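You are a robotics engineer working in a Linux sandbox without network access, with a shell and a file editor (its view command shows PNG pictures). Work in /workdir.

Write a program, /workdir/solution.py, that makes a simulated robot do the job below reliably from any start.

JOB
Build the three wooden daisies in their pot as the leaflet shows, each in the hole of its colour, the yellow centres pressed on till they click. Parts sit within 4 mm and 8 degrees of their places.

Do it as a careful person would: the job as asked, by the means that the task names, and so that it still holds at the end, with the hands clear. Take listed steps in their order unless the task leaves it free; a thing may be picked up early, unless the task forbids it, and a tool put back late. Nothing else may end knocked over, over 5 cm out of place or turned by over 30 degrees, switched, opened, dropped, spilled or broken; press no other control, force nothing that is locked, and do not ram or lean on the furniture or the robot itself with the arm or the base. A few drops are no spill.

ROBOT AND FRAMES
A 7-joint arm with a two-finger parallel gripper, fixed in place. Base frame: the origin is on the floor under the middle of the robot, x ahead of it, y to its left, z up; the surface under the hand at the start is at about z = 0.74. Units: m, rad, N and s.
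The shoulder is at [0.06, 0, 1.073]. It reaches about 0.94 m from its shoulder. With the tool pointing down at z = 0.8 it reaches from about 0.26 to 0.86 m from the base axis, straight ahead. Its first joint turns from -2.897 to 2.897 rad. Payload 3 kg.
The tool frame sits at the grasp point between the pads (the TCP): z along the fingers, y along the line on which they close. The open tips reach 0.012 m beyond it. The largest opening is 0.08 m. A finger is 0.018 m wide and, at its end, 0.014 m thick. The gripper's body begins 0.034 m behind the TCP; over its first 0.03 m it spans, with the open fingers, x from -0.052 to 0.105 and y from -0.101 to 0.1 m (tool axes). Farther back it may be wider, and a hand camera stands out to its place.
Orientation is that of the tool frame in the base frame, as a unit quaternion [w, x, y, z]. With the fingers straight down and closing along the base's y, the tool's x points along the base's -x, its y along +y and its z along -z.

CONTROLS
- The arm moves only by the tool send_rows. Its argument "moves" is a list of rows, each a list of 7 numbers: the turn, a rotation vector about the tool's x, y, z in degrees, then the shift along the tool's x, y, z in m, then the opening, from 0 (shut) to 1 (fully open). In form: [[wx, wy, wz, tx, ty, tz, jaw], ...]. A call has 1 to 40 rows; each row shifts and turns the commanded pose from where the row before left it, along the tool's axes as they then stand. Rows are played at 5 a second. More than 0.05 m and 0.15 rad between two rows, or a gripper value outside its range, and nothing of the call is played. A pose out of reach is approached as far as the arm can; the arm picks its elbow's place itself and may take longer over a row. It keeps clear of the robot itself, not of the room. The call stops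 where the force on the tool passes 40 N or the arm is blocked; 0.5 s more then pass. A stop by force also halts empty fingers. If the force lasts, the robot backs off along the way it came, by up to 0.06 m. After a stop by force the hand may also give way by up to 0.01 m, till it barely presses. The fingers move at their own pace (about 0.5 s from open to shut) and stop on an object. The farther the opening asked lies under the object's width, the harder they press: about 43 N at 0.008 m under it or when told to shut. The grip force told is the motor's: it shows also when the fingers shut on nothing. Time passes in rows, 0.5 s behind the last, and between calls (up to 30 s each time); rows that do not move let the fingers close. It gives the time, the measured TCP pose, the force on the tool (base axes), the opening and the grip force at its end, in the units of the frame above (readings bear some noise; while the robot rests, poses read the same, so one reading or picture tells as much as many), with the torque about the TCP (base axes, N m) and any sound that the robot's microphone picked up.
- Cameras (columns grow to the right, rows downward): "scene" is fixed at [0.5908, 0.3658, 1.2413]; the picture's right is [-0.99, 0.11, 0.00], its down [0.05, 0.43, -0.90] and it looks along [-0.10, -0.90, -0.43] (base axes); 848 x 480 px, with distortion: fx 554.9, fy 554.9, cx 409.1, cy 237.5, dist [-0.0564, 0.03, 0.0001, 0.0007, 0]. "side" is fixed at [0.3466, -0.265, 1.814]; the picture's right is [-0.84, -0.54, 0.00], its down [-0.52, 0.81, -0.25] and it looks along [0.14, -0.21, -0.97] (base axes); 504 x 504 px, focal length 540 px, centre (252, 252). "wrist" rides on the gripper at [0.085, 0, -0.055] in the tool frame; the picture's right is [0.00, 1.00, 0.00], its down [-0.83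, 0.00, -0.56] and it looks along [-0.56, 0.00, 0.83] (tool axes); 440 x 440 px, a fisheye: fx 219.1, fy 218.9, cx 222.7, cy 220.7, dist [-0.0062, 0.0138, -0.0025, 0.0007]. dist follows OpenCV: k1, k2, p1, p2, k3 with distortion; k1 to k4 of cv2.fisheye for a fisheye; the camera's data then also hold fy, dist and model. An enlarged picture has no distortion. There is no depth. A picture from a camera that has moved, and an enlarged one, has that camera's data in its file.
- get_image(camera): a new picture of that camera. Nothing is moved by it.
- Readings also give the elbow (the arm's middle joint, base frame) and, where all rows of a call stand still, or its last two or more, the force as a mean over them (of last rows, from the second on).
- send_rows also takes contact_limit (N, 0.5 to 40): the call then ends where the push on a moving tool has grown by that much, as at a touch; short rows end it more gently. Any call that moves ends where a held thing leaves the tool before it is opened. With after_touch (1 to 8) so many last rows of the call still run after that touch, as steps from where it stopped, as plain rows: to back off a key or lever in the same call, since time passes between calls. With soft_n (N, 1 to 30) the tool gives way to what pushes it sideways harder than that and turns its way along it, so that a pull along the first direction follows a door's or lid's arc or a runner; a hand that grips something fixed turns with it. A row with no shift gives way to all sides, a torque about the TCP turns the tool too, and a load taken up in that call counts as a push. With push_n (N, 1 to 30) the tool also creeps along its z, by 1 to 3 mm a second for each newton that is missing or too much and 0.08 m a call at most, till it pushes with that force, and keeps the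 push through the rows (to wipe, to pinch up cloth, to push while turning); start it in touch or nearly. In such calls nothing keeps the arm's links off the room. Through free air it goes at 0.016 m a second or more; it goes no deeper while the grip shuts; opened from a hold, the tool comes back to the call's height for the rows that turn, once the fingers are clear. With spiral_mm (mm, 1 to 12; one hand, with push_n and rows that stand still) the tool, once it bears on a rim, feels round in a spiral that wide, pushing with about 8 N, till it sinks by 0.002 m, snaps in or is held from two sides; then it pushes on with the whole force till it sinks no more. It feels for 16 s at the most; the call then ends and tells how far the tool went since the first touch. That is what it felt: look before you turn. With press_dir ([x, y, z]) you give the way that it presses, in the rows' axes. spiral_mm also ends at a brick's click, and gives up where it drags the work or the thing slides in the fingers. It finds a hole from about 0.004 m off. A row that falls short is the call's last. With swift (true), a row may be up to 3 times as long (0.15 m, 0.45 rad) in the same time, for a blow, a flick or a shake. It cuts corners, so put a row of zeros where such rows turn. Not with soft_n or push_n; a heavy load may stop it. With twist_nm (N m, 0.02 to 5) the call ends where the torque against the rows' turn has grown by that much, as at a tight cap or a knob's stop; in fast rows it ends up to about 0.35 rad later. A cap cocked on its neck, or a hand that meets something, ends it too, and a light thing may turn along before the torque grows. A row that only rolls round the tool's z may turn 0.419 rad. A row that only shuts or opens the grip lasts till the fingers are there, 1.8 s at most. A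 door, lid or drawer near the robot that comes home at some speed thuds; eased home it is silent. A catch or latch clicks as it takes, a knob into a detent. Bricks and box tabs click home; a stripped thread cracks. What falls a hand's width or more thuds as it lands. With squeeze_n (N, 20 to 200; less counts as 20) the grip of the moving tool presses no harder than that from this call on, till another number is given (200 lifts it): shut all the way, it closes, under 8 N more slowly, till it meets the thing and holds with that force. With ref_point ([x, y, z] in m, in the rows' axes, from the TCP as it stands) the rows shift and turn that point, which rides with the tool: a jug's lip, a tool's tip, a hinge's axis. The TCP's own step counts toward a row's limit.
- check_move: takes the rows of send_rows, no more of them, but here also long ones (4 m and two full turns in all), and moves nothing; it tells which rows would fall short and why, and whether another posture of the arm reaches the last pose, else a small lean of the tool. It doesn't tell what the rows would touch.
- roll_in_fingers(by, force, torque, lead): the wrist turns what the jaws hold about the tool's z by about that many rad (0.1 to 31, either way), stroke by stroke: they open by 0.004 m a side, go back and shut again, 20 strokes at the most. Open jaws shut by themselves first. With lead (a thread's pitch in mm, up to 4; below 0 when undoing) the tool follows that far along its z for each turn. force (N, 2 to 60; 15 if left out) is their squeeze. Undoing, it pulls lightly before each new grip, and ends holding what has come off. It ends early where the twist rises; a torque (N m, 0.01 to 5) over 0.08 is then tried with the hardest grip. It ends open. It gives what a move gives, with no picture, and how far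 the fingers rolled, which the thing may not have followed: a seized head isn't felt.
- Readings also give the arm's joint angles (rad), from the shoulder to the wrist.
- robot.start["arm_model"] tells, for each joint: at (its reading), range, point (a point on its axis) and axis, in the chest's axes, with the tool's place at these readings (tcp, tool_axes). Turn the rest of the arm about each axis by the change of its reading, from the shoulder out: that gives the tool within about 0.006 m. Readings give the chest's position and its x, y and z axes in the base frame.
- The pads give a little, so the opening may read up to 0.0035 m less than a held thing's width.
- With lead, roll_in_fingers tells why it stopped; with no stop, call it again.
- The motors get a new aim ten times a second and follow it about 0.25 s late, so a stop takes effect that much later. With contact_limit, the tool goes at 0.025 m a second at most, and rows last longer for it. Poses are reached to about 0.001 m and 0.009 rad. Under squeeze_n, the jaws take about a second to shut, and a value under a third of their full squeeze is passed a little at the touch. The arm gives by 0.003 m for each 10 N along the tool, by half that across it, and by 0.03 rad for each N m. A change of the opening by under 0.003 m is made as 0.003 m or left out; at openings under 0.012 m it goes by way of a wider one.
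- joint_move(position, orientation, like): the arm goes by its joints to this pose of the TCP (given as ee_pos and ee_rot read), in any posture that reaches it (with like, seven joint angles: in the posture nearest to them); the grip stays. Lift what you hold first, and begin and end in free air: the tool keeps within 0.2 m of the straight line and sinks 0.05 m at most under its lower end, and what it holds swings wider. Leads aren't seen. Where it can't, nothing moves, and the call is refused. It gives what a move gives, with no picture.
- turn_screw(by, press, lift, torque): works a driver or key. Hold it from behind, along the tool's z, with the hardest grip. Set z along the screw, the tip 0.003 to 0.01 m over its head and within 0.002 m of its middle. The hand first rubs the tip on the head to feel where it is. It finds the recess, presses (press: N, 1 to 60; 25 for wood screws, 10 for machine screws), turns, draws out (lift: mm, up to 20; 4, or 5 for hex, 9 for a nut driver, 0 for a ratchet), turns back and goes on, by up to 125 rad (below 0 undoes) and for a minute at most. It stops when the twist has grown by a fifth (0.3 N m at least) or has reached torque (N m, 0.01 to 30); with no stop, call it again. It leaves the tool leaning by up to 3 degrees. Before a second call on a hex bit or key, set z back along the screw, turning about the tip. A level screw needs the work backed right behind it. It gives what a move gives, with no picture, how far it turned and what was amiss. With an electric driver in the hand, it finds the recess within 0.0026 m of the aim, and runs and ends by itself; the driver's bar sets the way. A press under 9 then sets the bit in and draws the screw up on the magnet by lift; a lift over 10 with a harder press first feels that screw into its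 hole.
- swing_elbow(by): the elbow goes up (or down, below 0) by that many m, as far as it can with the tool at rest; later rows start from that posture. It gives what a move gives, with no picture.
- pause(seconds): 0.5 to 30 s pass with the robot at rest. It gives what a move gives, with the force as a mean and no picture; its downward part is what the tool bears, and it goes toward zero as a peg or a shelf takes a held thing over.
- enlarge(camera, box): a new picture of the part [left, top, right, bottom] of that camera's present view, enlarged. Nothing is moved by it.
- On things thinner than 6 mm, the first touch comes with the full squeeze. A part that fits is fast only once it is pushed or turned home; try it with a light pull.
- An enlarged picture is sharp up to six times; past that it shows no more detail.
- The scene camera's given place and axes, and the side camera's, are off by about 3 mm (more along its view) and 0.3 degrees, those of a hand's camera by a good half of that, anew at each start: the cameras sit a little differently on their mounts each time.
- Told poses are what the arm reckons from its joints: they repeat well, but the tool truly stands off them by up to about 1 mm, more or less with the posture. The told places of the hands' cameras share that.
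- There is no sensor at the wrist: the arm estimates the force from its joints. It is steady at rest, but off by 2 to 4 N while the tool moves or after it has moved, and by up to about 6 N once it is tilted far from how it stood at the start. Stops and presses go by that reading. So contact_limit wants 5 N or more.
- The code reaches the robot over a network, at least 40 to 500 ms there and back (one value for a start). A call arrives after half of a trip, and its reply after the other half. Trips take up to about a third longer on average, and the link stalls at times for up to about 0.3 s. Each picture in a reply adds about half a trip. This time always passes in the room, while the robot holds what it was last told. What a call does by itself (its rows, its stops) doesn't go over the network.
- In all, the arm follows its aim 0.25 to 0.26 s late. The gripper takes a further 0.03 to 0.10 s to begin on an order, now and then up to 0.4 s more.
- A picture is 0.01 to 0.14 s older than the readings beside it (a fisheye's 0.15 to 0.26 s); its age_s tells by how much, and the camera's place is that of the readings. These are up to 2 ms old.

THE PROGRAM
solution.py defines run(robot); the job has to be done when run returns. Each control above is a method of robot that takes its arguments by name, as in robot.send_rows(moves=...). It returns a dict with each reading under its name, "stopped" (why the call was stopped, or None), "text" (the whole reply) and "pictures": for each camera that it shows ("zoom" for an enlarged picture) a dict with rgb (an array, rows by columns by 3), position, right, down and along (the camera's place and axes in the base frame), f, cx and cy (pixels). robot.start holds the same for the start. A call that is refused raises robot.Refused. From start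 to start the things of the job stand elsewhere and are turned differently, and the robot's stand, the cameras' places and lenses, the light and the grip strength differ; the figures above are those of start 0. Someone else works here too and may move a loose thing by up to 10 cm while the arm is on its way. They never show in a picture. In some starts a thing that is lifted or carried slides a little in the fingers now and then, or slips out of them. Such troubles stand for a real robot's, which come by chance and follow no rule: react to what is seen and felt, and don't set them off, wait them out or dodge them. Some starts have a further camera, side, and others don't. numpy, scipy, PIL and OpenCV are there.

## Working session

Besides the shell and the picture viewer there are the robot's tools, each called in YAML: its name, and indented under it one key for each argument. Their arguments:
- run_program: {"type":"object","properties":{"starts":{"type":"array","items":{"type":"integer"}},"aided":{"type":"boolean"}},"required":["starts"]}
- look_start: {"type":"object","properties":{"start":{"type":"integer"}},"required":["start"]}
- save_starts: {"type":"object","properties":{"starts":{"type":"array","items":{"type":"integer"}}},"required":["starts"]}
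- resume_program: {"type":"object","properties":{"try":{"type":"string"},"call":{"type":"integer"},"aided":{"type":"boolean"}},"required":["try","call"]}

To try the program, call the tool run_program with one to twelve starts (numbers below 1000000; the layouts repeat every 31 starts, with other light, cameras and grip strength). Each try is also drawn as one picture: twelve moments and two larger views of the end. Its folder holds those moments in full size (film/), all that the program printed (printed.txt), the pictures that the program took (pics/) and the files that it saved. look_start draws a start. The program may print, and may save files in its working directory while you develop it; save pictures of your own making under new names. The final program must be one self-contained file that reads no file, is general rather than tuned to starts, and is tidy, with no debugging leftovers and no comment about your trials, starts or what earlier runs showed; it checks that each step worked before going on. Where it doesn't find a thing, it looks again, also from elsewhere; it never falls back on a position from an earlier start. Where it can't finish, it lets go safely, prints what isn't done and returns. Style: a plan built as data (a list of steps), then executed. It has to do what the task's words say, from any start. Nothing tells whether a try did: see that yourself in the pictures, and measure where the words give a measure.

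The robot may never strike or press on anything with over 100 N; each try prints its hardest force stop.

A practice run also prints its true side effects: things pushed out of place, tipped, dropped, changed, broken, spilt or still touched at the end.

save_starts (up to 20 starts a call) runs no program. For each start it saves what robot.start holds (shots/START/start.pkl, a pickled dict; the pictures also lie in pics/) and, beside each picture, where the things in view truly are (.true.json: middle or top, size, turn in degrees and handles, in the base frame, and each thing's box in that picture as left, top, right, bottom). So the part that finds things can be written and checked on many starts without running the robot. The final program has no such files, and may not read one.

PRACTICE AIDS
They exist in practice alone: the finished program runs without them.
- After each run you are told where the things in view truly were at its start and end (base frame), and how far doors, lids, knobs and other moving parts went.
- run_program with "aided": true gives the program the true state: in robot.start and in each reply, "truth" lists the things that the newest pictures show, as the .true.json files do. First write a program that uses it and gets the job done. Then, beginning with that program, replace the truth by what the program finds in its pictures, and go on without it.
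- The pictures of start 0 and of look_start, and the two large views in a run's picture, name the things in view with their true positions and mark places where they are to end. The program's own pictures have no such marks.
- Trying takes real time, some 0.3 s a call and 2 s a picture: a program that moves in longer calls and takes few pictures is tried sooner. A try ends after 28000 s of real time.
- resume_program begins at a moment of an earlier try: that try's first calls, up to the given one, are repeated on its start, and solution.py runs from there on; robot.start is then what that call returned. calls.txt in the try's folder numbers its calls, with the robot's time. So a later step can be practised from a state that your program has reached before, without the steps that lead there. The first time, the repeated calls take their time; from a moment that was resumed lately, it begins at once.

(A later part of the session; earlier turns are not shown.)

View /tmp/a.png

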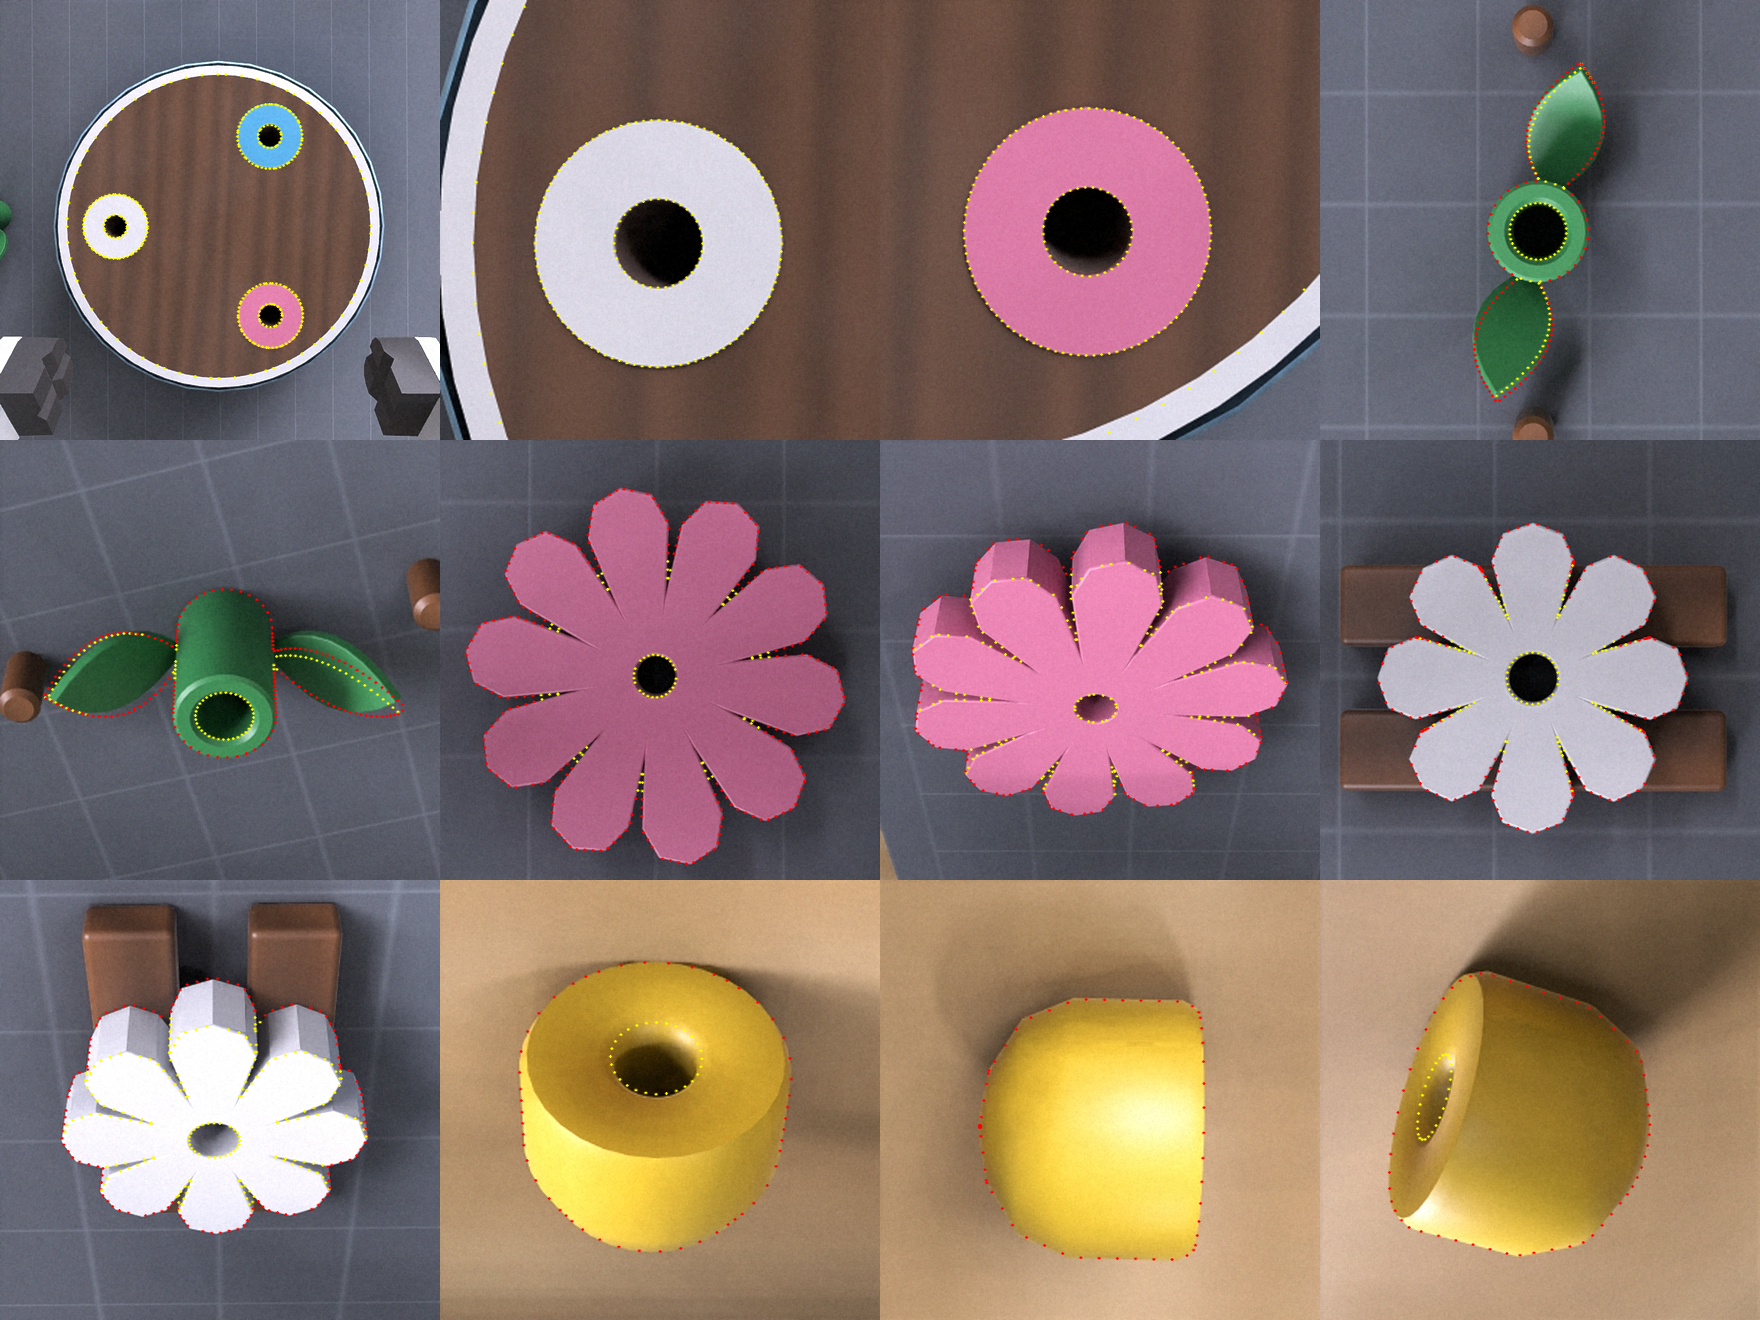

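```bash
cd /workdir; ls; ls dev runs
```

```text
dev
mont.py
mt.py
pics
runs
shots
solution.py
start0
tab.py
dev:
base.py
e1.py
e2.py
e3.py
e4.py
e5.py
e6.py
p1_geom.py
p2_vision.py
vis.py

runs:
002_start0
004_start1
005_start1
006_start1
007_start1
008_start1
009_start1
```

```bash
cd /workdir; cat dev/p1_geom.py
```

```text
"""Build the three wooden daisies in their pot, in the leaflet's order.

Every part is found by laying its drawing over the hand camera's pictures.
Grasps and paths are chosen against a model of the hand, the forearm and the
things on the table.  The job itself is the list PLAN near the end.
"""
import itertools
from dataclasses import dataclass, field

import cv2
import numpy as np
from scipy.spatial import ConvexHull
from scipy.spatial.transform import Rotation

MM = 0.001
DEG = np.pi / 180
UP = np.array([0.0, 0.0, 1.0])
TABLE_Z = 0.74


# ---------------------------------------------------------------- geometry

def pose(place=(0, 0, 0), axes=None):
    T = np.eye(4)
    T[:3, 3] = place
    if axes is not None:
        T[:3, :3] = axes
    return T


def turn(vector):
    return cv2.Rodrigues(np.asarray(vector, float))[0]


def turn_between(A, B):
    """Rotation vector, in A's axes, from the axes of pose A to those of B."""
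    return Rotation.from_matrix(A[:3, :3].T @ B[:3, :3]).as_rotvec()


def upright(place, spin=0.0):
    return pose(place, turn(spin * UP))


def apply(T, points):
    return np.asarray(points) @ T[:3, :3].T + T[:3, 3]


def inverse(T):
    return pose(-T[:3, :3].T @ T[:3, 3], T[:3, :3].T)


def shifted(T, by):
    return pose(T[:3, 3] + by, T[:3, :3])


def unit(v):
    return v / np.maximum(np.linalg.norm(v, axis=-1, keepdims=True), 1e-12)


def wrap(angle, period=2 * np.pi):
    return (angle + period / 2) % period - period / 2


def spin_of(T):
    return np.arctan2(T[1, 0] - T[0, 1], T[0, 0] + T[1, 1])


def lean_of(T):
    return np.arccos(np.clip(T[2, 2], -1, 1))


def level(angle):
    return np.array([np.cos(angle), np.sin(angle), 0.0])


def circle(radius, z, count):
    return np.array([radius * level(a) + z * UP for a in np.arange(count) * 2 * np.pi / count])


class Convex:
    """A convex solid, from its corners in mm."""

    def __init__(self, corners, colour=None):
        self.hull = ConvexHull(np.asarray(corners, float) * MM)
        self.corners = self.hull.points[self.hull.vertices]
        first = np.unique(self.hull.equations.round(5) + 0.0, axis=0, return_index=True)[1]
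        self.planes = self.hull.equations[first]
        self.low, self.high = self.corners.min(0), self.corners.max(0)
        self.colour = colour

    def heights(self, points):
        return points @ self.planes[:, :3].T + self.planes[:, 3]

    def distance(self, points):
        """Signed distance, a little too small off the corners."""
        return self.heights(points).max(-1)

    def hides(self, eye, points, slack):
        """Which sight lines from the eye to the points pass deeper than slack through it."""
        a, b = self.heights(eye) + slack, self.heights(points) + slack
        cross = a / np.where(np.abs(a - b) < 1e-12, 1e-12, a - b)
        enter = np.where(a > 0, np.where(b > 0, 2.0, cross), 0.0).max(1)
        leave = np.where((a <= 0) & (b > 0), cross, 1.0).min(1)
        return enter < leave

    def edges(self, spacing):
        """Rows of point, tangent and the normals of the two faces, along all edges."""
        rows, normals = [], self.hull.equations[:, :3]
        for i, neighbours in enumerate(self.hull.neighbors):
            for k, j in enumerate(neighbours):
                if j > i and normals[i] @ normals[j] < 0.99999:
                    a, b = self.hull.points[np.delete(self.hull.simplices[i], k)]
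                    count = max(1, round(np.linalg.norm(b - a) / spacing))
                    rows += [(a + (b - a) * (n + 0.5) / count, unit(b - a), normals[i], normals[j])
                             for n in range(count)]
        return np.array(rows)

    def skin(self, spacing):
        """Points all over the surface."""
        points = [self.corners]
        for a, b, c in self.hull.points[self.hull.simplices]:
            count = int(max(np.linalg.norm([b - a, c - a, c - b], axis=1)) / spacing * 2) + 1
            u, v = (m.ravel() / count for m in np.mgrid[:count + 1, :count + 1])
            points.append((a + np.outer(u, b - a) + np.outer(v, c - a))[u + v <= 1])
        points = np.vstack(points)
        first = np.unique((points / spacing).round(), axis=0, return_index=True)[1]
        return points[np.union1d(first, np.arange(len(self.corners)))]


def block(xs, ys, zs, colour=None):
    return Convex(list(itertools.product(xs, ys, zs)), colour)


def turned(profile, colour=None, at=(0, 0), sides=32):
    """A solid of revolution from (radius, z) pairs."""
    return Convex(np.vstack([circle(r, z, sides) for r, z in profile]) + [*at, 0], colour)


def rod(radius, z0, z1, at=(0, 0)):
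    """A coarse prism round a cylinder."""
    return turned([(radius * 1.035, z0), (radius * 1.035, z1)], at=at, sides=12)


def rim(radius, z, colour, at=(0, 0), facing=1, hole=False):
    """The edge of a disc or of a hole on a level face, in the rows of Convex.edges."""
    out = circle(1.0, 0.0, int(np.clip(8 * radius, 28, 120)))
    points = (out * radius + [*at, z]) * MM
    return np.stack([points, np.cross(UP, out), np.tile(facing * UP, (len(out), 1)),
                     -out if hole else out], 1), colour


class Shape:
    """What a thing looks like (pieces, rims) and the room that it takes (bulk)."""

    def __init__(self, pieces, rims=(), bulk=None, spacing=1.2 * MM):
        self.pieces, self.bulk = pieces, bulk or pieces
        groups = []
        for piece in pieces:
            rows = piece.edges(spacing)
            for other in pieces:
                if other is not piece:
                    rows = rows[other.distance(rows[:, 0]) > 0.02 * MM]
            groups.append((rows, piece.colour))
        solid = sum(len(rows) for rows, _ in groups)
        groups += rims
        self.edges = np.concatenate([rows for rows, _ in groups])
        self.colours = np.array([colour or 'any' for rows, colour in groups for _ in rows])
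        self.is_rim = np.arange(len(self.edges)) >= solid
        self.corners = np.vstack([piece.corners for piece in pieces] or [self.edges[:, 0]])
        self.middle = (self.corners.min(0) + self.corners.max(0)) / 2
        self.radius = np.linalg.norm(self.corners - self.middle, axis=1).max()


# ---------------------------------------------------------------- the kit, in mm

class Kind(Shape):
    """A loose part.  Its frame has z along its axis and the origin under its foot.

    order: how many times it repeats round the axis (0: round);  grip_z, grip_spin and
    width: where the pads take it, the direction across them, and the gap between them.
    """

    def __init__(self, name, family, colour, order, grip_z, grip_spin, width, pieces, rims, bulk):
        super().__init__(pieces, rims, bulk)
        self.name, self.family, self.colour, self.order = name, family, colour, order
        self.grip_z, self.grip_spin, self.width = grip_z * MM, grip_spin * DEG, width * MM
        self.height = self.corners[:, 2].max()
        self.skin = np.vstack([piece.skin(4 * MM) for piece in bulk])


def stem(colour, length, tip):
    neck = length - tip
    pieces = [turned([(3.2, 0), (4, 0.8), (4, neck)], 'green'),
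              turned([(2.5, neck), (2.5, length - 0.8), (1.7, length)], colour)]
    kind = Kind(f'{colour} stem', 'stem', 'green', 0, length - 34.5, 0, 8, pieces, [],
                [rod(4, 0, neck), rod(2.5, neck, length)])
    kind.neck = neck * MM
    return kind


def petals(count, half_outline, z0, z1, colour):
    flat = [(x, side * y) for x, y in half_outline for side in (1, -1)]
    corners = np.array([(x, y, z) for x, y in flat for z in (z0, z1)])
    return [Convex(corners @ turn(UP * 2 * np.pi * k / count).T, colour) for k in range(count)]


def large_bloom(colour):
    pieces = petals(10, [(0, 1.4), (20.8, 5.85), (25.3, 4.2), (27, 0)], 6, 14, colour)
    pieces.append(turned([(8, 0), (8, 6)], colour))
    rims = [rim(3, 14, colour, hole=True), rim(3, 0, colour, facing=-1, hole=True)]
    return Kind(f'large {colour} bloom', 'large', colour, 10, 10, 0, 51.4, pieces, rims,
                [rod(26.5, 6, 14), rod(8, 0, 6)])


def small_bloom(colour):
    pieces = petals(8, [(0, 0.8), (13.6, 4.75), (16.8, 3.4), (18, 0)], 0, 8, colour)
    rims = [rim(3, 8, colour, hole=True), rim(3, 0, colour, facing=-1, hole=True)]
    return Kind(f'small {colour} bloom', 'small', colour, 8, 4, 22.5, 33.6, pieces, rims,
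                [rod(17.5, 0, 8)])


def sleeve(root=(7.0, 8.0), tip=(28.0, 22.0), half_width=6.5, twist=25.0, thickness=1.5):
    along = np.array([tip[0] - root[0], 0, tip[1] - root[1]])
    across = turn(unit(along) * twist * DEG) @ [0, 1, 0]
    face = np.cross(unit(along), across)
    leaf = np.array([[root[0], 0, root[1]] + t * along + side * half_width * 4 * t * (1 - t) * across
                     + skin * thickness * face
                     for t in np.linspace(0, 1, 9) for side in (1, -1) for skin in (0.5, -0.5)])
    leaves = [Convex(leaf, 'green'), Convex(leaf * [-1, -1, 1], 'green')]
    tube = turned([(7.4, 0), (8, 0.6), (8, 25.4), (7.4, 26)], 'green')
    rims = [rim(4.5, 25.3, 'green', hole=True), rim(4.5, 0.7, 'green', facing=-1, hole=True)]
    return Kind('leaf sleeve', 'sleeve', 'green', 2, 15, 0, 16, [tube] + leaves, rims,
                [rod(8, 0, 26)] + leaves)


def centre():
    dome = turned([(8.4, 0), (9, 0.8), (9, 8.4), (7.4, 12.2), (4, 14.4), (0.1, 15)], 'yellow')
    return Kind('yellow centre', 'centre', 'yellow', 0, 5, 0, 18, [dome],
                [rim(3, 0, 'yellow', facing=-1, hole=True)],
                [turned([(9.3, 0), (9.3, 10), (4, 15)], sides=12)])


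KINDS = {kind.name: kind for kind in (
    stem('blue', 102, 23), stem('pink', 130, 31), stem('white', 160, 31), sleeve(),
    large_bloom('blue'), large_bloom('pink'), large_bloom('white'),
    small_bloom('white'), small_bloom('pink'), centre())}

# The pot's frame lies in the middle of its top, with the white hole toward y.
HOLES = {colour: 40 * level(angle * DEG)[:2]
         for colour, angle in (('white', 90), ('pink', 210), ('blue', 330))}
HOLE_DEPTH = 24 * MM
POT_HEIGHT = 56 * MM
POT = Shape([], [rim(12.5, 0.3, colour, at) for colour, at in HOLES.items()]
            + [rim(4.5, 0.3, colour, at, hole=True) for colour, at in HOLES.items()]
            + [rim(59, 0, 'white', hole=True)],
            [turned([(66.5, -56), (66.5, -3), (63.5, 0)], sides=24)])

# The board's frame lies in the middle of its top, with the rack toward -x and y.
BOARD_THICKNESS = 9 * MM
POT_ON_BOARD = pose((0, -20 * MM, POT_HEIGHT))
RACK_SEATS = [np.array([x, 100, 4]) * MM for x in (-290, -220, -150)]
PLATE = block((-410, 410), (-170, 170), (-9, 0))
RACK = block((-308, -132), (85, 115), (0, 24))
BOARD = Shape([PLATE, RACK], spacing=10 * MM, bulk=(
    [RACK] + [rod(3.5, 0, 12, (x, -10)) for x in (-290, -220, -150)]
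    + [rod(2, 0, 12, (x, 85)) for x in (145, 235, 325)]
    + [block((x - 13.5, x + 13.5), (-38, 8), (0, 5.5)) for x in (160, 245)]))

# The leaflet's frame lies on the table, under the middle of its lower edge.
LEAFLET_TOP = np.array([0, 148, 257])
SHEET = Convex([[x, y, 0] + k * LEAFLET_TOP for x in (-210, 210) for y in (0, 3) for k in (0, 1)],
               'white')
LEAFLET = Shape([SHEET], spacing=8 * MM,
                bulk=[SHEET, block((-210, 210), (0, 150), (0, 3))])
WALL = Convex(list(itertools.product((-900, 900), (175, 400), (0, 900))))


# ---------------------------------------------------------------- the hand, in mm

TIP_Z = 12.2 * MM
PAD_Z = 3.4 * MM
FULL_OPENING = 0.08
CAMERA_CORNERS = [(95, -48.5), (75, -62), (86, -79), (106, -65.5)]
PALM = [block((-21, 21), (-104, 104), (-100, -35)),
        block((-30, 30), (-90, 108), (-135, -100)),
        rod(45, -250, -100),
        block((-52, -30), (-18, 18), (-80, -42)),
        Convex([(x, y, z) for x, z in CAMERA_CORNERS for y in (-13, 13)]),
        Convex([(x, y, z + dz) for x, z in ((82, -70), (22, -94)) for y in (-6, 6) for dz in (-6, 6)])]
FINGERS = {side: [block((-8.9, 8.9), (0, side * 15), (-5.6, 12.2)),
                  Convex([(sx * x, side * y, z) for sx in (-1, 1) for x, y, z in (
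                      (9, 8.5, -5.6), (9, 19, -5.6), (10.5, 26.5, -24), (10.5, 26.5, -37),
                      (10.5, 12, -37))])] for side in (1, -1)}


def finger_marks(side):
    """The edges of a fingertip's face toward the camera, from the pad's face outward."""
    rows = []
    for a, b, out in (((0.0, 12.2), (14.0, 12.2), (0, 0, 1)), ((14.4, 11.0), (15.5, -4.0), (0, 1, 0)),
                      ((9.2, 12.0), (10.5, -5.0), (0, 1, 0)), ((0.5, -5.5), (8.5, -5.5), (0, 0, -1))):
        a, b = (np.array([8.75, side * y, z]) * MM for y, z in (a, b))
        rows += [(a + t * (b - a), unit(b - a), (1, 0, 0), np.multiply(out, (1, side, 1)))
                 for t in np.linspace(0.1, 0.9, 16)]
    rows = np.array(rows, float)
    rows[:, 0, 1] += side * FULL_OPENING / 2
    return rows, None


OPEN_FINGERTIPS = Shape([], [finger_marks(1), finger_marks(-1)])


def hand_solids(tool, opening):
    """The parts of the hand that can hide something, each with its pose."""
    return [(PALM[0], tool)] + [(piece, tool @ pose((0, side * opening / 2, 0)))
                                for side, pieces in FINGERS.items() for piece in pieces]
```

```bash
cd /workdir; cat dev/p2_vision.py; cat dev/vis.py; cat /tmp/t1.py; cat dev/base.py
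```

```text
# ---------------------------------------------------------------- pictures

# colour: middle hue, hue tolerance (degrees), least saturation
HUES = {'green': (138, 42, 0.22), 'blue': (200, 19, 0.36), 'pink': (333, 27, 0.20),
        'yellow': (52, 13, 0.48), 'brown': (20, 18, 0.20)}


def ramp(value, middle, width):
    return np.clip((value - middle) / width + 0.5, 0, 1)


def camera_pose(picture):
    axes = np.array([picture['right'], picture['down'], picture['along']], float).T
    return pose(picture['position'], Rotation.from_matrix(axes).as_matrix())


class View:
    """A picture, its camera, and the hand as it stood then."""

    def __init__(self, picture, camera=None, tool=None, opening=0.0, balance=(1, 1, 1)):
        self.lens = picture
        self.rgb = np.asarray(picture['rgb'], np.float32) * np.float32(balance)
        self.camera = camera_pose(picture) if camera is None else camera
        self.eye, self.tool = self.camera[:3, 3], tool
        self.hand = [] if tool is None else hand_solids(tool, opening)
        self.cache = {}

    def project(self, points):
        """Pixels (column, row) of points in the base frame."""
        q = (np.asarray(points) - self.eye) @ self.camera[:3, :3]
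        k = self.lens.get('dist', (0, 0, 0, 0))
        if self.lens.get('model') == 'fisheye':
            off = np.hypot(q[..., 0], q[..., 1]) + 1e-12
            a = np.arctan2(off, q[..., 2])
            scale = a * (1 + k[0] * a ** 2 + k[1] * a ** 4 + k[2] * a ** 6 + k[3] * a ** 8) / off
        else:
            depth = np.maximum(q[..., 2], 1e-4)
            r2 = np.minimum((q[..., 0] ** 2 + q[..., 1] ** 2) / depth ** 2, 2.0)
            scale = (1 + k[0] * r2 + k[1] * r2 ** 2) / depth
        focal = [self.lens['f'], self.lens.get('fy', self.lens['f'])]
        return q[..., :2] * scale[..., None] * focal + [self.lens['cx'], self.lens['cy']]

    def inside(self, pixels, border=3):
        size = np.array(self.rgb.shape[1::-1])
        within = ((pixels > border) & (pixels < size - 1 - border)).all(-1)
        if self.lens.get('model') == 'fisheye':
            within &= np.linalg.norm(pixels - size / 2, axis=-1) < 0.52 * size[0]
        return within

    def hidden(self, points, solids, slack=0.15 * MM):
        return hidden(self.eye, points, self.hand + list(solids), slack)

    def likeness(self, colour):
        """How well each pixel fits a colour, from 0 to 1."""
        if colour not in self.cache:
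            soft = cv2.GaussianBlur(self.rgb, (0, 0), 0.8) / 255
            hue, saturation, value = cv2.split(cv2.cvtColor(soft, cv2.COLOR_RGB2HSV))
            if colour == 'any':
                fits = np.ones_like(value)
            elif colour == 'white':
                fits = (1 - ramp(saturation, 0.25, 0.1)) * ramp(value, 0.25, 0.2)
            else:
                middle, tolerance, least = HUES[colour]
                fits = (ramp(tolerance, np.abs(wrap(hue - middle, 360)), 0.4 * tolerance)
                        * ramp(saturation, least, 0.12) * ramp(value, 0.04, 0.04))
            self.cache[colour] = fits.astype(np.float32)
        return self.cache[colour]

    def slopes(self, blur):
        """The gradient of log brightness per channel, scaled to the height of a step."""
        if blur not in self.cache:
            soft = cv2.GaussianBlur(np.log(self.rgb + 20), (0, 0), blur)
            gain = 2.5 * np.hypot(blur, 0.9) / 8 / np.sqrt(3)
            self.cache[blur] = [cv2.Sobel(soft, cv2.CV_32F, *d, scale=gain) for d in ((1, 0), (0, 1))]
        return self.cache[blur]


def sample(image, pixels):
    pixels = pixels.astype(np.float32)
    return cv2.remap(image, pixels[..., 0], pixels[..., 1], cv2.INTER_LINEAR,
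                     borderMode=cv2.BORDER_REPLICATE)


def hidden(eye, points, solids, slack=0.15 * MM):
    """Which points cannot be seen from the eye for the (Convex, pose) pairs."""
    covered = np.zeros(len(points), bool)
    for piece, T in solids:
        back = inverse(T)
        start, ends = apply(back, eye), apply(back, points)
        middle, sight = (piece.low + piece.high) / 2 - start, ends - start
        along = np.clip(sight @ middle / (sight * sight).sum(1), 0, 1)
        near = ~covered & (np.linalg.norm(sight * along[:, None] - middle, axis=1)
                           < np.linalg.norm(piece.high - piece.low) / 2 - min(slack, 0))
        if near.any():
            covered[near] = piece.hides(start, ends[near], slack)
    return covered


# ---------------------------------------------------------------- laying a shape over pictures

def outline(shape, T, view, screens, most):
    """Indices of the shape's edge points that show in a view, and which border the background."""
    point, _, first, second = shape.edges.transpose(1, 0, 2)
    sight = apply(inverse(T), view.eye) - point
    front1, front2 = (first * sight).sum(1) > 0, (second * sight).sum(1) > 0
    contour = (front1 != front2) & ~shape.is_rim
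    crease = front1 & front2 & ((first * second).sum(1) < 0.5)
    chosen = np.flatnonzero(np.where(shape.is_rim, front1, contour | crease))
    chosen = chosen[view.inside(view.project(apply(T, point[chosen])))]
    if len(chosen) > 2 * most:
        chosen = chosen[np.linspace(0, len(chosen) - 1, 2 * most).astype(int)]
    world, own = apply(T, point[chosen]), [(piece, T) for piece in shape.pieces]
    covered = view.hidden(world, screens) | (~shape.is_rim[chosen] & hidden(view.eye, world, own))
    chosen = chosen[~covered]
    if len(chosen) > most:
        chosen = chosen[np.linspace(0, len(chosen) - 1, most).astype(int)]
    beside = apply(T, point[chosen] + 1.0 * MM * unit(first[chosen] + second[chosen]))
    beyond = view.eye + 3 * (beside - view.eye)
    return chosen, contour[chosen] & ~hidden(view.eye, beyond, own, 0.0)


def match_edges(shape, T, view, chosen, outer, reach):
    """Look across each edge point for the picture's edge.

    Gives the points, the directions in which they were sought (base frame), how far off
    the edge is there (m), the size of a pixel there (m) and how convincing the edge is.
    """
    point, tangent, first, second = shape.edges[chosen].transpose(1, 0, 2)
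    point, tangent = apply(T, point), tangent @ T[:3, :3].T
    across = unit(np.cross(tangent, point - view.eye))
    sight = unit(point - view.eye)
    outward = np.where(shape.is_rim[chosen, None], second, unit(first) + unit(second)) @ T[:3, :3].T
    across *= np.where((across * (outward - sight * (outward * sight).sum(1, keepdims=True))).sum(1)
                       < 0, -1, 1)[:, None]
    pixel = view.project(point)
    ahead = unit(view.project(point + 1e-4 * tangent) - pixel)
    normal = ahead[:, ::-1] * [1, -1]
    gain = ((view.project(point + 1e-4 * across) - pixel) * normal).sum(1) / 1e-4
    normal *= np.sign(gain)[:, None]
    grain = 1 / np.maximum(np.abs(gain), 1.0)
    span = max(reach / np.median(grain), 3.0)
    stride = 1 if span < 14 else 2 if span < 36 else 3
    steps = np.arange(-int(span / stride) - 1, int(span / stride) + 2) * stride
    lines = pixel[:, None] + steps[:, None] * normal[:, None]
    gx, gy = (sample(g, lines) for g in view.slopes(0.9 * stride))
    nx, ny = normal[:, 0, None, None], normal[:, 1, None, None]
    height = np.linalg.norm(gx * nx + gy * ny, axis=2)
    strength = np.maximum(height - np.linalg.norm(gx * ny - gy * nx, axis=2), 0)
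    merit = strength ** 2 / (strength ** 2 + 0.09 ** 2) * (0.75 + 0.25 * np.minimum(strength, 1))
    merit *= view.inside(lines, 1)
    for colour in set(shape.colours[chosen]) - {'any'}:
        rows = shape.colours[chosen] == colour
        aside = (1.5 + stride) * normal[rows, None]
        within, without = (sample(view.likeness(colour), lines[rows] + s * aside) for s in (-1, 1))
        merit[rows] *= 0.08 + 0.92 * within
        if colour != 'white':
            merit[rows] *= 1 - 0.7 * without * outer[rows, None]
    left, middle, right = height[:, :-2], height[:, 1:-1], height[:, 2:]
    merit = merit[:, 1:-1] * ((middle >= left) & (middle > right))
    best = (merit * np.exp(-(steps[1:-1] / span) ** 2 * 1.5)).argmax(1)
    at = np.arange(len(best)), best
    between = 0.5 * (left[at] - right[at]) / np.minimum(left[at] - 2 * middle[at] + right[at], -1e-6)
    offset = (steps[1:-1][best] + stride * np.clip(between, -0.5, 0.5)) * grain
    return point, across, offset, grain, merit[at]


def fit(shape, guess, views, leeway, reach=4 * MM, screens=(), held=False, pivot=None, most=260):
    """The pose near the guess at which the shape's edges lie on those of the views.

    leeway: the doubt in the guess, as three shifts (mm) and three turns (degrees) about the
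    pivot.  With held, poses and leeway are in the tool's frame, else in the base frame.
    Gives the pose and the share of the edges that were found.
    """
    pivot = shape.middle if pivot is None else pivot
    prior = np.diag(1 / (np.array(leeway, float) * ([MM] * 3 + [DEG] * 3) + 1e-7) ** 2)
    reaches = [max(reach * 0.62 ** (k // 2), 0.4 * MM) for k in range(14)]
    reaches = reaches[:reaches.index(reaches[-1]) + 2]
    T, moved = guess, np.zeros(6)
    frames = [view.tool if held else np.eye(4) for view in views]
    for count, reach in enumerate(reaches):
        if count in (0, 2, 5, 8):
            shown = [outline(shape, F @ T, view, screens, most) for view, F in zip(views, frames)]
        found = []
        for view, F, (chosen, outer) in zip(views, frames, shown):
            if len(chosen) > 5:
                point, across, offset, grain, merit = match_edges(shape, F @ T, view, chosen, outer, reach)
                lever, across = apply(inverse(F), point) - apply(T, pivot), across @ F[:3, :3]
                found.append((np.hstack([across, np.cross(lever, across)]), offset, grain, merit,
                              np.full(len(merit), min(1, 30 / len(merit)))))
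        if not found:
            return guess, 0.0
        rows, offset, grain, merit, share = (np.concatenate(column) for column in zip(*found))
        noise = np.maximum(0.7 * grain, 0.2 * reach)
        step = np.zeros(6)
        for _ in range(4):
            weight = share * merit / noise ** 2 / (1 + ((offset - rows @ step) / (1.5 * noise)) ** 2)
            step = np.linalg.solve((rows.T * weight) @ rows + prior,
                                   (rows.T * weight) @ offset - prior @ moved)
        moved += step
        axes = turn(step[3:]) @ T[:3, :3]
        T = pose(apply(T, pivot) + step[:3] - axes @ pivot, axes)
    miss = (offset - rows @ step) / np.maximum(1.8 * grain, 0.35 * MM)
    return T, float(np.mean(merit * np.exp(-miss ** 2)))
import pickle,sys,time,os
np.set_printoptions(precision=4,suppress=True,linewidth=170)
def overlay(shape,T,view,screens=(),held=False,scale=1,im=None):
    if im is None: im=cv2.resize(np.clip(view.rgb,0,255).astype(np.uint8)[:,:,::-1],None,fx=scale,fy=scale,interpolation=cv2.INTER_CUBIC)
    W=view.tool@T if held else T
    ch,outer=outline(shape,W,view,screens,300)
    for (u,v),o in zip(view.project(apply(W,shape.edges[ch,0])),outer):
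        cv2.circle(im,(int(((u+.5)*scale-.5)*16),int(((v+.5)*scale-.5)*16)),12*scale,(0,0,255) if o else (0,255,255),-1,cv2.LINE_AA,4)
    return im
def tile(ims,n,w=None):
    if w: ims=[cv2.resize(i,(w,int(i.shape[0]*w/i.shape[1])),interpolation=cv2.INTER_AREA) for i in ims]
    H=max(i.shape[0] for i in ims);W=max(i.shape[1] for i in ims); ims=[np.pad(i,((0,H-i.shape[0]),(0,W-i.shape[1]),(0,0))) for i in ims]
    while len(ims)%n: ims.append(np.zeros_like(ims[0]))
    return np.vstack([np.hstack(ims[i:i+n]) for i in range(0,len(ims),n)])
def ps(T): return f"{np.round(T[:3,3]*1000,2)} lean {lean_of(T)/DEG:.1f} spin {spin_of(T)/DEG:.1f}"
for f in ('p1_geom','p2_vision','vis'): exec(open(f'/workdir/dev/{f}.py').read())
v=pickle.load(open('runs/006_start1/views.pkl','rb')); ims=[]
lying=pose((.488-.0075,.351,.749),turn([0,np.pi/2,0]))
for shape,T,names in ((POT,upright((.68,.07,.805),-90*DEG),['pot','holew','holep']),(KINDS['leaf sleeve'],upright((.691,.325,.749),-105*DEG),['sleeve','sleeve_s']),
   (KINDS['large pink bloom'],upright((.7,-.297,.749),173*DEG),['large','large_s']),(KINDS['small white bloom'],upright((.685,-.09,.755),0),['small','small_s']),(KINDS['yellow centre'],lying,['lying_a','lying_b','lying_c'])):
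    for n in names:
        V=View(v[n]); t=time.time(); T1,s=fit(shape,T,[V],(5,5,5,3,3,5)); print(n,ps(T1),round(s,2),round(time.time()-t,2)); ims.append(overlay(shape,T1,V))
cv2.imwrite('/tmp/a.png',tile(ims,4))
import numpy as np, cv2, pickle, time, os, sys
from scipy.spatial.transform import Rotation as Rot
np.set_printoptions(precision=4,suppress=True,linewidth=160)
def rot_of(q): return Rot.from_quat([q[1],q[2],q[3],q[0]]).as_matrix()
def quat_of(R):
    q=Rot.from_matrix(R).as_quat(); return [float(q[3]),float(q[0]),float(q[1]),float(q[2])]
def tool_rot(yaw,tilt=0.):
    """yaw: heading of -x (away from camera). tilt>0: tip leans along heading (camera goes down)."""
    D=np.diag([-1.,1,-1])
    return Rot.from_euler('z',yaw).as_matrix()@Rot.from_euler('y',-tilt).as_matrix()@D
class A:
    def __init__(s,robot):
        s.r=robot; s.last=robot.start; s.jaw=1.0; s.log=[]
    @property
    def p(s): return np.array(s.last['ee_pos'])
    @property
    def R(s): return rot_of(s.last['ee_rot'])
    def rows(s,p,R,step=0.045,ang=0.14):
        p0,R0=s.p,s.R
        w=Rot.from_matrix(R0.T@R).as_rotvec()
        n=int(max(1,np.ceil(np.linalg.norm(p-p0)/step),np.ceil(np.linalg.norm(w)/ang)))
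        out=[];Rc=R0
        for i in range(n):
            out.append([*np.degrees(w/n),*(Rc.T@(p-p0)/n),s.jaw]); Rc=Rc@Rot.from_rotvec(w/n).as_matrix()
        return [[float(x) for x in r] for r in out]
    def go(s,p,R=None,step=0.045,**kw):
        p=np.array(p,float); R=s.R if R is None else R
        rows=s.rows(p,R,step)
        for i in range(0,len(rows),40):
            t=time.time(); s.last=s.r.send_rows(moves=rows[i:i+40],**kw)
        print('go',p,'err mm',(s.p-p)*1000,'deg',np.degrees(Rot.from_matrix(s.R@R.T).as_rotvec()),s.last['stopped'],'F',s.last['ft_force'],list(s.last.get('pictures',{})),'t',s.last['clock'],round(time.time()-t,1))
        return s.last
    def grip(s,j,**kw):
        s.jaw=j; s.last=s.r.send_rows(moves=[[0,0,0,0,0,0,j]],**kw); print('grip',j,s.last['opening'],s.last['finger_force'])
    def zoom(s,cam,P,half):
        c=s.r.start['pictures'][cam] if cam!='wrist' else s.wrist()
        u,v=project(c,np.array(P,float))
        H,W=s.r.start['pictures'][cam]['rgb'].shape[:2]
        hx=half*W/H
        b=[int(max(0,u-hx)),int(max(0,v-half)),int(min(W,u+hx)),int(min(H,v+half))]
        r=s.r.enlarge(camera=cam,box=b); return r['pictures']['zoom']
    def wrist(s):
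        c=dict(s.r.start['pictures']['wrist']); R0=rot_of(s.r.start['ee_rot']); p0=np.array(s.r.start['ee_pos'])
        M=s.R@R0.T
        c['position']=s.p+M@(c['position']-p0)
        for k in('right','down','along'): c[k]=M@c[k]
        return c
def project(c,P):
    q=(P-c['position'])@np.array([c['right'],c['down'],c['along']]).T
    if c.get('model')=='fisheye':
        r=np.hypot(q[...,0],q[...,1])+1e-12; th=np.arctan2(r,q[...,2]); k=c['dist']
        d=th*(1+k[0]*th**2+k[1]*th**4+k[2]*th**6+k[3]*th**8); x=q[...,0]/r*d; y=q[...,1]/r*d
    else:
        x=q[...,0]/q[...,2]; y=q[...,1]/q[...,2]
        if 'dist' in c:
            k=c['dist']; r2=x*x+y*y; g=1+k[0]*r2+k[1]*r2*r2; x,y=x*g,y*g
    return np.stack([c['cx']+c['f']*x,c['cy']+c.get('fy',c['f'])*y],-1)
def tr(r,name): return [t for t in r['truth'] if t['name']==name]
class B(A):
    def __init__(s,robot):
        r=robot.pause(seconds=.5); r['pictures']={c:robot.get_image(camera=c)['pictures'][c] for c in ('scene','wrist')}; robot.start=r
        A.__init__(s,robot); s.cp,s.cR=s.p,s.R; s.views={}
        s.jaw=min(1.,robot.start['opening']/.08)
    def send(s,rows,**kw):
        s.last=s.r.send_rows(moves=[[float(x) for x in r] for r in rows],**kw); return s.last
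    def go(s,p,R=None,step=0.045,quiet=True,**kw):
        p=np.array(p,float); R=s.cR if R is None else R
        w=Rot.from_matrix(s.cR.T@R).as_rotvec(); n=int(max(1,np.ceil(np.linalg.norm(p-s.cp)/step),np.ceil(np.linalg.norm(w)/.14)))
        rows=[];Rc=s.cR
        for i in range(n):
            rows.append([*np.degrees(w/n),*(Rc.T@(p-s.cp)/n),s.jaw]); Rc=Rc@Rot.from_rotvec(w/n).as_matrix()
        for i in range(0,n,40):
            s.send(rows[i:i+40],**kw)
            if s.last['stopped']: break
        s.cp,s.cR=p,R
        if s.last['stopped'] or np.linalg.norm(s.p-p)>.004: s.cp,s.cR=s.p,s.R; quiet=False
        if not quiet or kw: print('go',p,'err',((s.p-p)*1000).round(1),(s.last['stopped'] or '')[:40],'F',s.last['ft_force'],'open',s.last['opening'],[l for l in s.last['text'].split('\n') if 'sound' in l or 'hear' in l or 'click' in l])
    def settle(s,p,tol=.00035):
        for i in range(10):
            e=np.array(p)-s.p; e[2]=0
            if np.linalg.norm(e)<tol: break
            s.go(s.cp+.7*e)
        print('settle',i,(e*1000).round(1))
    def snap(s,name,cam,P,half): s.views[name]=dict(s.zoom(cam,P,half),ee_pos=s.p,R=s.R,opening=s.last['opening']); cv2.imwrite(name+'.png',s.views[name]['rgb'][:,:,::-1]); pickle.dump(s.views,open('views.pkl','wb'))
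    def show(s,name):
        r=s.r.get_image(camera='scene')
        for t in r['truth']:
            if name in t['name']: print('   ',t['name'],t['centre'],t['yaw'],t['tilt'],t['foot_top_z'])
```

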